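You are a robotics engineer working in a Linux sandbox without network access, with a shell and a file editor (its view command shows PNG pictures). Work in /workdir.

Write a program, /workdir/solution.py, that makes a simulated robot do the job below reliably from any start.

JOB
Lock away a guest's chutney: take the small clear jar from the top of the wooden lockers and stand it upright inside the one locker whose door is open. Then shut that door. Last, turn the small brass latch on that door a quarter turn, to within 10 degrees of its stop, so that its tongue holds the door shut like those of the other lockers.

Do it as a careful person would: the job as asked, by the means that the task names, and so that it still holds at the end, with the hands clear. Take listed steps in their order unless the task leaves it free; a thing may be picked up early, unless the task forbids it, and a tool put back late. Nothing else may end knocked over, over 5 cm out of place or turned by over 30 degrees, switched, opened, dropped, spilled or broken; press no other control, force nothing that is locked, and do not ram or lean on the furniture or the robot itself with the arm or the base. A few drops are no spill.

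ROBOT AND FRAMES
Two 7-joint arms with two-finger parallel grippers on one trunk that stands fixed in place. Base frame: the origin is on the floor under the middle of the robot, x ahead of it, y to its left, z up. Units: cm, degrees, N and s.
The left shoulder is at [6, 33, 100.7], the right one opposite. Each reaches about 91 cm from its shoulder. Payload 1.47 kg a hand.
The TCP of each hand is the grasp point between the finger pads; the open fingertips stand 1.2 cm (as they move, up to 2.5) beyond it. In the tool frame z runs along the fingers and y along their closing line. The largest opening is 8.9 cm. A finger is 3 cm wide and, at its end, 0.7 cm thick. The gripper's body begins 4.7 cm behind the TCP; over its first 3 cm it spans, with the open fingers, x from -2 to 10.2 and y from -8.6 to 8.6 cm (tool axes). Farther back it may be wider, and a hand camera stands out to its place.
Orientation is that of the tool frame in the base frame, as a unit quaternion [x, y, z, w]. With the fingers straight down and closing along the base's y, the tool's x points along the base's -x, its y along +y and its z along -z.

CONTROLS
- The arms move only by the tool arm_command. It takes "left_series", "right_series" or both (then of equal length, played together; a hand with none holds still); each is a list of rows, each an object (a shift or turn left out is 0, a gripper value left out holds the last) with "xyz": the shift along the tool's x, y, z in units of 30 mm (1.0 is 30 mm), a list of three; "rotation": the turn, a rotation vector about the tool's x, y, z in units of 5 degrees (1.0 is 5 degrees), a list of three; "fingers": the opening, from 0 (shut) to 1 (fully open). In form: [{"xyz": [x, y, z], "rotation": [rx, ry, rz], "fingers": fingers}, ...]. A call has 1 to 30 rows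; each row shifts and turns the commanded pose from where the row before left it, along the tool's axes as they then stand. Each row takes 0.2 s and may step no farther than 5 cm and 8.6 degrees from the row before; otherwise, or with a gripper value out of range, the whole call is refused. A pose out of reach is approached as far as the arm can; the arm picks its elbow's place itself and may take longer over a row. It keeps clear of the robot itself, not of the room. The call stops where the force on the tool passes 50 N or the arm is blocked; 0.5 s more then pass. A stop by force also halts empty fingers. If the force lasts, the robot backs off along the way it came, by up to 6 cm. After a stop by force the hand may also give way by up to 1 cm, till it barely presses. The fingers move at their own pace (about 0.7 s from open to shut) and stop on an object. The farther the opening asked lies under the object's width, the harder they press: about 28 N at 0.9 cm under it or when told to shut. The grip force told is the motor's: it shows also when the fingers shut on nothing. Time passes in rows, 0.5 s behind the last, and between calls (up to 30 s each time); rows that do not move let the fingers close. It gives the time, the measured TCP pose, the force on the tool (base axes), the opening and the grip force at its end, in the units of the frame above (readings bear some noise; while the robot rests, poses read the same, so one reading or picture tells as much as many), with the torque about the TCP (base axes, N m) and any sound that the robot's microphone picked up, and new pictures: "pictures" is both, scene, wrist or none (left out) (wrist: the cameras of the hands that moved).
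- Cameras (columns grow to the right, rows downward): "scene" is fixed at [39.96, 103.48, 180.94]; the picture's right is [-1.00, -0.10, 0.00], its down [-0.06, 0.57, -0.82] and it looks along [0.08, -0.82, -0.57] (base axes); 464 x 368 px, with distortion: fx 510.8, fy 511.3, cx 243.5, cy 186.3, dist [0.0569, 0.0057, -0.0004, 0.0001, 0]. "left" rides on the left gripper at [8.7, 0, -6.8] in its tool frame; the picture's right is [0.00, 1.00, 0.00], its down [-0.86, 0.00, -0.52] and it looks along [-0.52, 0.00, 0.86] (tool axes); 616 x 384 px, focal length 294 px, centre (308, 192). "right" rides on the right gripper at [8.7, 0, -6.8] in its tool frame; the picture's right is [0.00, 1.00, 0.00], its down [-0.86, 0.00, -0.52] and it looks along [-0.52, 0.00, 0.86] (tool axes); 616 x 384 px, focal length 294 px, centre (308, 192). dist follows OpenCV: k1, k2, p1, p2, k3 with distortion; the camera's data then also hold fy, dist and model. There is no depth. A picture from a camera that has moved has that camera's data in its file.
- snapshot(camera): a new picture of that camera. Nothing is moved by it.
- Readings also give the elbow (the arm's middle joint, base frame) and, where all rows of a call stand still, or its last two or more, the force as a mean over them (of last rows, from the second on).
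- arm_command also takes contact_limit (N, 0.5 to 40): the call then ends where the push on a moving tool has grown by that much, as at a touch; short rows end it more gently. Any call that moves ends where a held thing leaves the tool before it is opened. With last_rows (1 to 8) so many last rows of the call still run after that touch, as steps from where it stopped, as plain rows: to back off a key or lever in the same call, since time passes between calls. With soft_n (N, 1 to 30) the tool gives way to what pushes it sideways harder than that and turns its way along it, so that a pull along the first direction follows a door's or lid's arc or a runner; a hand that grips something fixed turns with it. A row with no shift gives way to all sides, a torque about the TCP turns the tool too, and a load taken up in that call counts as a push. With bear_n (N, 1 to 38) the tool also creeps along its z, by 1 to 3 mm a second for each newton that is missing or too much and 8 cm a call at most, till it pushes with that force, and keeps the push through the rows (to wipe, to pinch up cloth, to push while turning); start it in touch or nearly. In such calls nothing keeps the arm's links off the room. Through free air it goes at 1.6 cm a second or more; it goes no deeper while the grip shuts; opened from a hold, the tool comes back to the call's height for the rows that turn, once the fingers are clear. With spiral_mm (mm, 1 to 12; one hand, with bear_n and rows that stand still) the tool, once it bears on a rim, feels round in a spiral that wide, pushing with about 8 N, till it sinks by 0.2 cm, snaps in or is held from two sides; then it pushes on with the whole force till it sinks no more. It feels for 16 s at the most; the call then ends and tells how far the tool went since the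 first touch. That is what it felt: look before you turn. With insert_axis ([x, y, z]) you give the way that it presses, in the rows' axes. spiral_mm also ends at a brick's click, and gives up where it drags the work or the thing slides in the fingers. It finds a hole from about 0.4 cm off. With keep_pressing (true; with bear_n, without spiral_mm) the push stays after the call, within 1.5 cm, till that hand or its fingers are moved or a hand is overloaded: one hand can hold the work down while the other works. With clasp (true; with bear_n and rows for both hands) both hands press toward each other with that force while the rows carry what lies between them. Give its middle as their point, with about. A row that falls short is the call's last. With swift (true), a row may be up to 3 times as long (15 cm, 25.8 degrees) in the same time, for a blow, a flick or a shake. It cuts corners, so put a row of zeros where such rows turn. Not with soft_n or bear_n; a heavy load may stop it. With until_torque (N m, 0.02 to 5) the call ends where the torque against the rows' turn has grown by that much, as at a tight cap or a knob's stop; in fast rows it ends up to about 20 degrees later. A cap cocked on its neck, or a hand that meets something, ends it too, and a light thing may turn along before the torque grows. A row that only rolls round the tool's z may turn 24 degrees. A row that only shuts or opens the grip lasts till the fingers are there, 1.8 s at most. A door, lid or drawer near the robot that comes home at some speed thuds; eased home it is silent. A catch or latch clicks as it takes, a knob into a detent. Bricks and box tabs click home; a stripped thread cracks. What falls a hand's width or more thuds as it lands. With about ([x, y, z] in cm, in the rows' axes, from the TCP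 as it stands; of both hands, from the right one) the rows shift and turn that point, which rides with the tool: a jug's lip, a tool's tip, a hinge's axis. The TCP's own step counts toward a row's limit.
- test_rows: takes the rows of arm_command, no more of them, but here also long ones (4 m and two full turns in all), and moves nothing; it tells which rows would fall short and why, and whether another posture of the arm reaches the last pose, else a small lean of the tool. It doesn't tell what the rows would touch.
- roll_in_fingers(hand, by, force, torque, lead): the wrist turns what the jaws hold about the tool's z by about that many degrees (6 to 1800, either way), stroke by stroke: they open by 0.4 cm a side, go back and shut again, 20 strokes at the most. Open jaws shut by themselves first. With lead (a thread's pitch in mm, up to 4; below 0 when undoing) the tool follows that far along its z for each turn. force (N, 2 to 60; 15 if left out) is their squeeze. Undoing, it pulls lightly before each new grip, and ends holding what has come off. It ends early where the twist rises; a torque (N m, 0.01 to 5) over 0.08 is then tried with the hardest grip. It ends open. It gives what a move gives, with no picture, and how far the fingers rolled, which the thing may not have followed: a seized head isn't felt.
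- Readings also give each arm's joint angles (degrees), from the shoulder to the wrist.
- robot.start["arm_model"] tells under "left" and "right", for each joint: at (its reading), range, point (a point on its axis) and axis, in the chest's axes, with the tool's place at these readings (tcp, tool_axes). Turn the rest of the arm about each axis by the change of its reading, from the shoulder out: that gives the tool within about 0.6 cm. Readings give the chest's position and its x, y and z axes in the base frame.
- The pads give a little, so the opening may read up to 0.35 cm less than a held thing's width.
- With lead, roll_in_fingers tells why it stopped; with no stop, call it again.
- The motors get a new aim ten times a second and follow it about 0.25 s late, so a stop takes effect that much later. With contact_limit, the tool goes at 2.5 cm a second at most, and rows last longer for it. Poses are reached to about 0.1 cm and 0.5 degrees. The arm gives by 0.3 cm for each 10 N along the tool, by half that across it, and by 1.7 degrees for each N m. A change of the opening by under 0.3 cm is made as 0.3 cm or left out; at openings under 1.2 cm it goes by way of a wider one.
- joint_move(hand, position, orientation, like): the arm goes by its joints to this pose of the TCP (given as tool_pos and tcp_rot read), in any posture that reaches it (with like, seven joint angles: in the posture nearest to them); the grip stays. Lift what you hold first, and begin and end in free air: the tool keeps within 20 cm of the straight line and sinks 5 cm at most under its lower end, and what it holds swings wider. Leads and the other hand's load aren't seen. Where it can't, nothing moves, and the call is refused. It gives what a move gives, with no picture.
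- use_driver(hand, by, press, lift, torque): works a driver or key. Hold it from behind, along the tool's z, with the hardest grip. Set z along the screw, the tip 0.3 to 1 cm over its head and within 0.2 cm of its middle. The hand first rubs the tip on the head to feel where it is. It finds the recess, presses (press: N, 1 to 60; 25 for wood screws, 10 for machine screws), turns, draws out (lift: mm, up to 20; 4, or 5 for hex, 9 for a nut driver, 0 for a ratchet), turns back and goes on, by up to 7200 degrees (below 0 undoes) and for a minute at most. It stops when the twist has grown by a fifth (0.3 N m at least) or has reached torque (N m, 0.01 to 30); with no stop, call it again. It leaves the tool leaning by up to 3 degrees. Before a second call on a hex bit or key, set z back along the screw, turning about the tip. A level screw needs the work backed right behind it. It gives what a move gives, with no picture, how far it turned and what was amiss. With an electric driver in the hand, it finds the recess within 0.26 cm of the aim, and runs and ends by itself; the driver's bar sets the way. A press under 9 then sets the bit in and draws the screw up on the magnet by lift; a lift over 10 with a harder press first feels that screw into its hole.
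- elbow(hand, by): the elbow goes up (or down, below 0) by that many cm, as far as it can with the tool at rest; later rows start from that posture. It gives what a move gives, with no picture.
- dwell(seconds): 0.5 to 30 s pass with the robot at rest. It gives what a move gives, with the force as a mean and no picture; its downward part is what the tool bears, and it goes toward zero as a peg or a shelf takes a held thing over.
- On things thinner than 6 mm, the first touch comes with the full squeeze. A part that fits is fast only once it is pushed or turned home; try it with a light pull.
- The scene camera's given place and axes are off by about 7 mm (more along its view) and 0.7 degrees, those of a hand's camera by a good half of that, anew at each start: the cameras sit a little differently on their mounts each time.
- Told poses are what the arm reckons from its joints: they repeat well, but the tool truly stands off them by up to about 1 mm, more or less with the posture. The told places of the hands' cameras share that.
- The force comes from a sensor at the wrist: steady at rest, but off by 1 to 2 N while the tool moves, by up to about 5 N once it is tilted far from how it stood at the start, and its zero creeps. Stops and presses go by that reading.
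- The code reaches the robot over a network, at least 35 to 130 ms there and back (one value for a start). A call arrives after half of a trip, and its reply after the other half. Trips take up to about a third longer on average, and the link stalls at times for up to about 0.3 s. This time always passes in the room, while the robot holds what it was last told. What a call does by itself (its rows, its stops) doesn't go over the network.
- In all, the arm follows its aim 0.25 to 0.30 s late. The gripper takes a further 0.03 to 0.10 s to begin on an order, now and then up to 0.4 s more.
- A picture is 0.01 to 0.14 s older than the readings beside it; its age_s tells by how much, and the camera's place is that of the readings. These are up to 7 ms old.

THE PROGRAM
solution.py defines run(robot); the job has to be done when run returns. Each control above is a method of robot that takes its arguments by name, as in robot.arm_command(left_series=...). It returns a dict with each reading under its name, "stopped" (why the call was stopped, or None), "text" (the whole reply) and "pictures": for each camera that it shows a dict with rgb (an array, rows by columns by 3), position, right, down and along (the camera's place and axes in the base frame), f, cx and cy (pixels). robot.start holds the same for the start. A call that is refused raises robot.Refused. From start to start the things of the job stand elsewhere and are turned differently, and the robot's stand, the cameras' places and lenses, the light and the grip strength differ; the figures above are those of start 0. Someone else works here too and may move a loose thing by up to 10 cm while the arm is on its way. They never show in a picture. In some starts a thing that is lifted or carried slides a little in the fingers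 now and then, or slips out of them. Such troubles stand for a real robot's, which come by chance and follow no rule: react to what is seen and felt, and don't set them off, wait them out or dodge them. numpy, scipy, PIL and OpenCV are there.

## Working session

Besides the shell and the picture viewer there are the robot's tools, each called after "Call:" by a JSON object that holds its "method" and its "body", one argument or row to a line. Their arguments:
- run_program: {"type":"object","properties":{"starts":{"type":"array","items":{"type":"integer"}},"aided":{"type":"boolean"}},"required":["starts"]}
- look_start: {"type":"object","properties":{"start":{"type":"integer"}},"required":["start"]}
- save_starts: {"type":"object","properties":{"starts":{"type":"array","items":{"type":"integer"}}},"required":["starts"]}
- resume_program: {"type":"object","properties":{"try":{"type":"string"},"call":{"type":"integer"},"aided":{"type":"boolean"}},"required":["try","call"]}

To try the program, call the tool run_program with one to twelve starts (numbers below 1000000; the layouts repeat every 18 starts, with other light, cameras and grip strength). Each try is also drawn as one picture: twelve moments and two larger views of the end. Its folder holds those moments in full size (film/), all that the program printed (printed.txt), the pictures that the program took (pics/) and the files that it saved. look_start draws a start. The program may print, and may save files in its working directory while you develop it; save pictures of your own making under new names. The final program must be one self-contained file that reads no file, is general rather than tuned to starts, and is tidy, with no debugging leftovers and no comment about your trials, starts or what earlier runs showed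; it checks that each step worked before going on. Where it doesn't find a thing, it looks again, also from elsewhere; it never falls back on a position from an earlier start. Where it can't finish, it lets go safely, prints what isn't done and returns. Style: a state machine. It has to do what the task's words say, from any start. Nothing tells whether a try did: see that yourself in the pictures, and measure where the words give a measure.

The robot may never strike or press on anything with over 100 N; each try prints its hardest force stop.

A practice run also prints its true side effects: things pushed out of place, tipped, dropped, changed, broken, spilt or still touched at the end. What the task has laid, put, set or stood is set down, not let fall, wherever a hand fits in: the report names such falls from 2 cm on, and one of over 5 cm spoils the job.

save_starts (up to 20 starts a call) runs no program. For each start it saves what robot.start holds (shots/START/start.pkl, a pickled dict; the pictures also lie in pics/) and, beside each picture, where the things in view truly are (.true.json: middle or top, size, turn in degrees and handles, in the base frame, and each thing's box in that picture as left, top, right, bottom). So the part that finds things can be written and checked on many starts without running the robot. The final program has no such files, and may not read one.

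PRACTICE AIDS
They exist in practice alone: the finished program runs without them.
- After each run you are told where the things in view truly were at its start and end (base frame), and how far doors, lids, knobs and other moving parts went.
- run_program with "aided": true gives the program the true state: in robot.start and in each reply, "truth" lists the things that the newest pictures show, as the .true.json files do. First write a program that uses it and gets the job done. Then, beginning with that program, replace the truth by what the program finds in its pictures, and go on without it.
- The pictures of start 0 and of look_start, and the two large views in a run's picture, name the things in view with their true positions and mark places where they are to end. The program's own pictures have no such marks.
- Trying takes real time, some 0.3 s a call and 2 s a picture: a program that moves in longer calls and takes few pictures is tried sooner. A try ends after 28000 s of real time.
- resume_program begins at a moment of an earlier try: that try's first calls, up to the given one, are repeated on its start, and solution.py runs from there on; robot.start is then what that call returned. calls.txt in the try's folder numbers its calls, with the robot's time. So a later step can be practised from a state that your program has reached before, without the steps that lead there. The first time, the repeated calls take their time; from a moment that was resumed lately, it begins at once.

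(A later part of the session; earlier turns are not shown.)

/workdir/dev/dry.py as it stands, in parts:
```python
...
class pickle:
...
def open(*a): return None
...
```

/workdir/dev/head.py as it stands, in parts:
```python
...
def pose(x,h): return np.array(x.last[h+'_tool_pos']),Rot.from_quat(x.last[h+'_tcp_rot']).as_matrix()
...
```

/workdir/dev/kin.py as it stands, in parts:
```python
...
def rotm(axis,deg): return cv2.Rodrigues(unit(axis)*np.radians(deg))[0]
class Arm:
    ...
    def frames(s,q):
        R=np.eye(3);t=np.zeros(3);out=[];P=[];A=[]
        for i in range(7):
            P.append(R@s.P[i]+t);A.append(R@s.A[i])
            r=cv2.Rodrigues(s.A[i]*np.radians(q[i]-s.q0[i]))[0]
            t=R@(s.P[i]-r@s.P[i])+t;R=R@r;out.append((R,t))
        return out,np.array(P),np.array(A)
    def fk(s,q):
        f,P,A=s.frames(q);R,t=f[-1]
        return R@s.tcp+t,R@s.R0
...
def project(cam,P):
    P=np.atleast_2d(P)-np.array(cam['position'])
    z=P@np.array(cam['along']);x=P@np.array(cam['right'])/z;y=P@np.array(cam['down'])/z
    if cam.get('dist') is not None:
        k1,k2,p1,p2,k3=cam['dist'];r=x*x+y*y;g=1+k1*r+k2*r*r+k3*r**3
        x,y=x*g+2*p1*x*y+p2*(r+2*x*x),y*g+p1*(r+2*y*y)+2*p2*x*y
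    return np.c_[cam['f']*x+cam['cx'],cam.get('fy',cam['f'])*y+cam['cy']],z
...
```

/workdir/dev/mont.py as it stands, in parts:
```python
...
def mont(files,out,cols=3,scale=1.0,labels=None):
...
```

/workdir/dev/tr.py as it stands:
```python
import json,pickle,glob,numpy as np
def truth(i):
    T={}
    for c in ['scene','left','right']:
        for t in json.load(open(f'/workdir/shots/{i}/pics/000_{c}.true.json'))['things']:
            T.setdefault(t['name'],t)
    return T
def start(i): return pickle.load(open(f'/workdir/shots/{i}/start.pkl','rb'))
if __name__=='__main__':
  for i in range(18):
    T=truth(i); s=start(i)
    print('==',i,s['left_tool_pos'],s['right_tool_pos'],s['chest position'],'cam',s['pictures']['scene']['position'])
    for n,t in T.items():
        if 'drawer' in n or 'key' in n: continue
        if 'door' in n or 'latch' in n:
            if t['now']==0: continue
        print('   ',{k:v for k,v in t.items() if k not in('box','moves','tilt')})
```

```bash
cd /workdir; cat > dev/t.py <<'E'
import sys; sys.path.insert(0,'dev')
from kin import *; from tr import *; import pickle
np.set_printoptions(precision=1,suppress=True,linewidth=200)
a=Arm(start(1),'left')
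L=pickle.load(open('runs/006_start1/log.pkl','rb'))
def jac(q):
    f,P,A=a.frames(q);R,t=f[-1];x=R@a.tcp+t
    return np.vstack([np.cross(A,x-P).T,30*A.T]),x,R@a.R0
def follow(q,q1,W=np.ones(7)):
    p0,R0=a.fk(q);p1,R1=a.fk(q1);w=Rot.from_matrix(R0.T@R1).as_rotvec()
    for t in np.linspace(0,1,31)[1:]:
        p=p0+t*(p1-p0);Rg=R0@Rot.from_rotvec(w*t).as_matrix()
        for _ in range(2):
            J,x,R=jac(q);e=np.r_[p-x,30*Rot.from_matrix(Rg@R.T).as_rotvec()]
            q=q+np.degrees(W*(J.T@np.linalg.solve((J*W)@J.T+.01*np.eye(6),e)))
    return q
for (t0,r0),(t1,r1) in zip(L,L[1:]):
    if t1!='cart':continue
    q0=np.array(r0['left_joint angles']);q1=np.array(r1['left_joint angles'])
    q=follow(q0,q1); J,_,_=jac(q1); n=np.linalg.svd(J)[2][-1]; n*=np.sign(n[0])
    print(q1,'moved %.0f'%np.linalg.norm(q1-q0),'dt %.1f'%(r1['time']-r0['time']),'null dev %.1f'%(n@(q1-q)),'n',n,'n.q %.0f'%(n@(q1-a.lim.mean(1))),'n.q0 %.0f'%(n@(q1-a.q0)),'elbow err %.1f'%np.linalg.norm(a.frames(q)[1][3]-a.frames(q1)[1][3]))
E
python3 dev/t.py
```

```text
[-39.7 -20.   15.6 133.  -33.8   0.8  40. ] moved 92 dt 5.0 null dev -1.5 n [ 0.3  0.1 -0.4 -0.1 -0.7  0.1  0.5] n.q 17 n.q0 61 elbow err 0.1
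[-34.8 -21.8  12.5 131.8 -31.    4.7  37.3] moved 8 dt 0.7 null dev 0.1 n [ 0.4  0.  -0.4 -0.1 -0.6  0.1  0.5] n.q 12 n.q0 46 elbow err 0.0
[-29.1 -17.8  16.1 124.1 -28.8   8.6  35.5] moved 12 dt 1.2 null dev -0.2 n [ 0.5  0.1 -0.5 -0.1 -0.6  0.1  0.4] n.q 2 n.q0 18 elbow err 0.0
[-28.1 -21.8  17.5 126.  -28.2  11.   37. ] moved 6 dt 1.3 null dev -0.0 n [ 0.5  0.1 -0.5 -0.1 -0.6  0.1  0.4] n.q 5 n.q0 24 elbow err 0.0
[-24.5  -9.7  24.   96.  -21.7  53.2  36.9] moved 54 dt 1.3 null dev -0.2 n [ 0.7  0.1 -0.6 -0.  -0.2  0.   0.1] n.q -25 n.q0 -62 elbow err 0.0
[-25.  -10.7  22.2 100.  -20.7  49.5  35.5] moved 6 dt 0.8 null dev 0.1 n [ 0.7  0.1 -0.6 -0.  -0.2  0.1  0.1] n.q -23 n.q0 -58 elbow err 0.0
[-20.2 -22.7  18.9 109.5 -16.   39.3  27.9] moved 21 dt 2.1 null dev 0.2 n [ 0.7  0.1 -0.5 -0.  -0.5  0.1  0.3] n.q -10 n.q0 -18 elbow err 0.0
[-21.4 -19.4  21.  107.4 -18.2  38.4  30.3] moved 6 dt 1.0 null dev 0.0 n [ 0.7  0.1 -0.5 -0.  -0.4  0.1  0.3] n.q -13 n.q0 -26 elbow err 0.0
[ -7.1 -10.1 -13.5  95.4  21.5  49.7 -31.8] moved 85 dt 1.5 null dev 1.1 n [ 0.7 -0.  -0.6  0.  -0.2 -0.   0.1] n.q -5 n.q0 -36 elbow err 0.1
[ -6.8 -12.  -11.6  95.6  19.   50.4 -28.3] moved 5 dt 1.2 null dev 0.1 n [ 0.7 -0.  -0.6  0.  -0.2 -0.   0.1] n.q -6 n.q0 -34 elbow err 0.0
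[-44.9 -18.   26.9 132.8  -7.6  -5.9  16. ] moved 101 dt 1.7 null dev 2.4 n [ 0.1  0.  -0.2 -0.  -0.7  0.   0.6] n.q 4 n.q0 81 elbow err 0.1
[-31.3 -23.5  13.2 130.8  -4.2   3.1   9.9] moved 23 dt 1.1 null dev 0.5 n [ 0.3  0.  -0.4 -0.  -0.7  0.   0.5] n.q -8 n.q0 45 elbow err 0.0
[-26.4 -28.1  23.7 107.3  -2.4  50.2  17.6] moved 55 dt 4.4 null dev 0.8 n [ 0.7  0.1 -0.4 -0.  -0.5  0.   0.3] n.q -25 n.q0 -20 elbow err 0.1
[-26.3 -27.9  22.4 107.6  -2.2  49.6  16.3] moved 2 dt 0.7 null dev 0.1 n [ 0.7  0.1 -0.4 -0.  -0.5  0.   0.3] n.q -24 n.q0 -21 elbow err 0.0
[-14.7 -28.    0.7 104.6  11.6  47.1 -13. ] moved 41 dt 1.2 null dev 0.7 n [ 0.7  0.  -0.4  0.  -0.5 -0.1  0.3] n.q -20 n.q0 -16 elbow err 0.1
[-14.5 -28.3  -0.8 104.4  12.1  47.8 -14.5] moved 2 dt 1.0 null dev 0.0 n [ 0.7 -0.  -0.4  0.  -0.5 -0.1  0.3] n.q -20 n.q0 -16 elbow err 0.0
[ -9.5 -12.2   1.5  91.5  13.9  52.3 -17.3] moved 22 dt 2.3 null dev 0.6 n [ 0.7  0.  -0.6  0.  -0.2 -0.   0.1] n.q -14 n.q0 -42 elbow err 0.0
[ -9.6 -19.3  -2.6 105.2  18.2  47.  -24.9] moved 19 dt 1.7 null dev 0.1 n [ 0.7 -0.  -0.6  0.  -0.4 -0.1  0.2] n.q -17 n.q0 -29 elbow err 0.0
[  9.1 -20.5 -11.1 122.1  46.9  18.2 -55.5] moved 57 dt 2.5 null dev 0.3 n [ 0.6 -0.1 -0.5  0.1 -0.4 -0.2  0.3] n.q -18 n.q0 -11 elbow err 0.0
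[  6.3 -23.   -8.7 122.2  42.8  20.3 -50.8] moved 8 dt 0.7 null dev 0.1 n [ 0.6 -0.  -0.5  0.1 -0.5 -0.2  0.3] n.q -21 n.q0 -9 elbow err 0.0
[-22.3 -10.6  13.5  85.9  -2.1  53.7   5.9] moved 96 dt 1.8 null dev 0.6 n [ 0.7  0.  -0.6 -0.  -0.2  0.   0.1] n.q -24 n.q0 -57 elbow err 0.0
[-21.6 -17.5  11.1 101.2   0.6  44.9   3.6] moved 19 dt 1.7 null dev 0.4 n [ 0.7  0.  -0.6  0.  -0.4 -0.   0.2] n.q -22 n.q0 -38 elbow err 0.0
[ 46.8 -35.9 -28.2 125.4 -60.9  52.3  60.6] moved 43 dt 3.9 null dev -0.3 n [ 0.7 -0.2 -0.4 -0.  -0.4  0.4  0.2] n.q 89 n.q0 41 elbow err 0.1
[ 46.2 -38.1 -28.5 124.7 -60.   53.4  57.3] moved 4 dt 0.9 null dev -0.5 n [ 0.7 -0.2 -0.4 -0.  -0.4  0.4  0.2] n.q 90 n.q0 43 elbow err 0.1
[ 66.3 -44.7 -54.5 101.4 -51.1  45.1  16.5] moved 59 dt 1.7 null dev 0.4 n [ 0.4 -0.4  0.  -0.1 -0.6  0.4  0.3] n.q 84 n.q0 67 elbow err 0.1
[ 59.5 -44.9 -50.3 113.2 -54.8  39.2  24.6] moved 18 dt 1.8 null dev -1.2 n [ 0.5 -0.4 -0.1 -0.1 -0.6  0.4  0.3] n.q 88 n.q0 67 elbow err 0.3
[ 56.6 -26.4 -40.1  85.  -43.8  69.7  30.6] moved 48 dt 1.5 null dev -1.1 n [ 0.7 -0.2 -0.2 -0.  -0.5  0.3  0.2] n.q 94 n.q0 57 elbow err 0.2
[ 60.5 -23.6 -45.8  83.  -42.7  67.5  29.7] moved 8 dt 1.6 null dev 2.3 n [ 0.7 -0.3 -0.3 -0.  -0.5  0.3  0.2] n.q 96 n.q0 60 elbow err 0.4
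[ 53.1 -64.4 -47.6 134.9 -59.3  39.4  19.5] moved 75 dt 5.3 null dev 0.7 n [ 0.4 -0.4 -0.1 -0.1 -0.6  0.5  0.3] n.q 88 n.q0 65 elbow err 0.2
[ 59.4 -56.7 -48.  124.9 -55.8  40.4  19.3] moved 15 dt 1.9 null dev -1.2 n [ 0.4 -0.4 -0.1 -0.1 -0.6  0.4  0.3] n.q 88 n.q0 68 elbow err 0.3
[ 45.6 -16.  -45.  114.9 -86.   26.8  82.3] moved 84 dt 2.6 null dev -1.7 n [ 0.7 -0.2 -0.5 -0.  -0.2  0.3  0. ] n.q 79 n.q0 8 elbow err 0.2
[ 45.6 -18.5 -41.8 116.3 -85.8  30.4  81.9] moved 6 dt 1.7 null dev -0.3 n [ 0.7 -0.2 -0.5 -0.  -0.2  0.3  0. ] n.q 79 n.q0 7 elbow err 0.0
[ 52.6 -42.2 -47.9 109.4 -58.5  46.3  32.7] moved 64 dt 2.1 null dev 1.1 n [ 0.5 -0.4 -0.1 -0.1 -0.6  0.4  0.3] n.q 91 n.q0 58 elbow err 0.3
[ 52.1 -39.7 -43.  106.8 -56.   50.3  33.9] moved 8 dt 1.5 null dev -1.1 n [ 0.6 -0.3 -0.1 -0.1 -0.6  0.4  0.3] n.q 92 n.q0 57 elbow err 0.2
[ 65.3 -35.3 -52.9 107.7 -56.   35.5  32.1] moved 23 dt 3.8 null dev 1.1 n [ 0.5 -0.4 -0.1 -0.1 -0.6  0.4  0.3] n.q 94 n.q0 70 elbow err 0.2
[ 61.5 -35.7 -48.6 111.9 -57.9  34.9  36.3] moved 9 dt 0.9 null dev -0.7 n [ 0.5 -0.3 -0.2 -0.1 -0.6  0.4  0.3] n.q 95 n.q0 67 elbow err 0.1
[ 39.3 -22.3 -37.9 124.  -99.9  31.9  94.7] moved 78 dt 1.7 null dev -0.9 n [ 0.7 -0.2 -0.5  0.  -0.1  0.3 -0.1] n.q 59 n.q0 -31 elbow err 0.2
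[  36.4  -27.3  -39.1  126.7 -101.1   29.7   91.5] moved 8 dt 1.4 null dev -0.5 n [ 0.7 -0.3 -0.5  0.  -0.1  0.4 -0.1] n.q 54 n.q0 -45 elbow err 0.1
[ 42.  -22.6 -48.1 117.7 -91.3  18.8  79. ] moved 24 dt 0.9 null dev 1.5 n [ 0.7 -0.3 -0.4  0.  -0.2  0.4 -0. ] n.q 71 n.q0 -13 elbow err 0.3
[ 40.4 -27.2 -42.9 120.8 -90.4  23.3  77.4] moved 9 dt 0.8 null dev -0.4 n [ 0.7 -0.3 -0.4  0.  -0.3  0.4 -0. ] n.q 71 n.q0 -13 elbow err 0.1
[ 61.7 -24.3 -46.6  89.8 -39.1  61.6  27. ] moved 90 dt 2.8 null dev -2.8 n [ 0.7 -0.3 -0.3 -0.  -0.5  0.2  0.3] n.q 94 n.q0 64 elbow err 0.5
[ 61.  -27.2 -48.2  97.  -42.2  56.5  29. ] moved 10 dt 0.9 null dev 1.3 n [ 0.6 -0.3 -0.3 -0.1 -0.5  0.3  0.3] n.q 94 n.q0 66 elbow err 0.3
[ 41.  -47.  -39.  119.3 -59.8  47.8  37.1] moved 43 dt 2.2 null dev -0.8 n [ 0.6 -0.3 -0.2 -0.1 -0.5  0.4  0.3] n.q 88 n.q0 50 elbow err 0.2
[ 41.  -42.  -36.6 122.9 -62.4  44.5  46.6] moved 12 dt 2.7 null dev 0.1 n [ 0.6 -0.3 -0.3 -0.1 -0.5  0.4  0.2] n.q 88 n.q0 45 elbow err 0.0
```

```bash
cd /workdir; cat >> dev/tr.py <<'E'
def lock_pose(T):
    d=T['room one locker door']; v=np.array(d['centre'][:2])-d['pivot'][:2]
    yaw=np.degrees(np.arctan2(v[1],v[0]))-(np.degrees(np.arctan2(-14.8,1.0))-d['now'])
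    return np.array([d['pivot'][0],d['pivot'][1],(round(yaw/5)*5+180)%360-180])
E
cat > dev/ov3.py <<'E'
import sys; sys.path.insert(0,'dev')
from kin import *; from mont import mont; import pickle
from tr import *
def W(pose,P): return np.atleast_2d(P)@rotm([0,0,1],pose[2]).T+[pose[0],pose[1],0] if pose[2] else np.atleast_2d(P)+[pose[0],pose[1],0]
def boxedges(x0,x1,y0,y1,z0,z1):
    E=[]
    for y in(y0,y1):
        for z in(z0,z1):E.append([[x0,y,z],[x1,y,z]])
    for x in(x0,x1):
        for z in(z0,z1):E.append([[x,y0,z],[x,y1,z]])
        for y in(y0,y1):E.append([[x,y,z0],[x,y,z1]])
    return np.array(E,float)
def drawE(im,cam,E,S,col):
    for a,b in E:
        uv,z=project(cam,a+np.linspace(0,1,40)[:,None]*(b-a)); uv=((uv+.5)*S-.5)[(z>3)&(np.abs(uv).max(1)<900)]
        if len(uv)>1: cv2.polylines(im,[(uv*16).astype(np.int32)],False,col,1,cv2.LINE_AA,4)
def up(cam,S,g=0.6): 
    im=(255*(cam['rgb'][...,::-1]/255.)**g).astype(np.uint8); return cv2.resize(im,None,fx=S,fy=S,interpolation=cv2.INTER_CUBIC)
def ov(cam,pose,S=2,ang=85):
    im=up(cam,S)
    for b,col in [((2.2,28,-91,1,0,105.6),(0,255,0)),((0,2,-59.6,-30,73,104.6),(255,255,0)),((0,2,-29.6,0,41,72.6),(255,255,0)),((12,28,-85,-42,109,146),(255,0,255))]:
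        drawE(im,cam,W(pose,boxedges(*b).reshape(-1,3)).reshape(-1,2,3),S,col)
    drawE(im,cam,W(pose,boxedges(0,2,-29.6,0,73,104.6).reshape(-1,3)@rotm([0,0,-1],ang).T).reshape(-1,2,3),S,(0,255,255))
    return im
if __name__=='__main__':
    ims=[]
    for i,c in((2,'left'),(0,'right'),(3,'scene'),(7,'scene')):
        ims.append(ov(start(i)['pictures'][c],lock_pose(truth(i)),1.5 if c!='scene' else 2))
    mont(ims,'dev/a.png',2)
E
python3 dev/ov3.py
```

```text
(no output)
```

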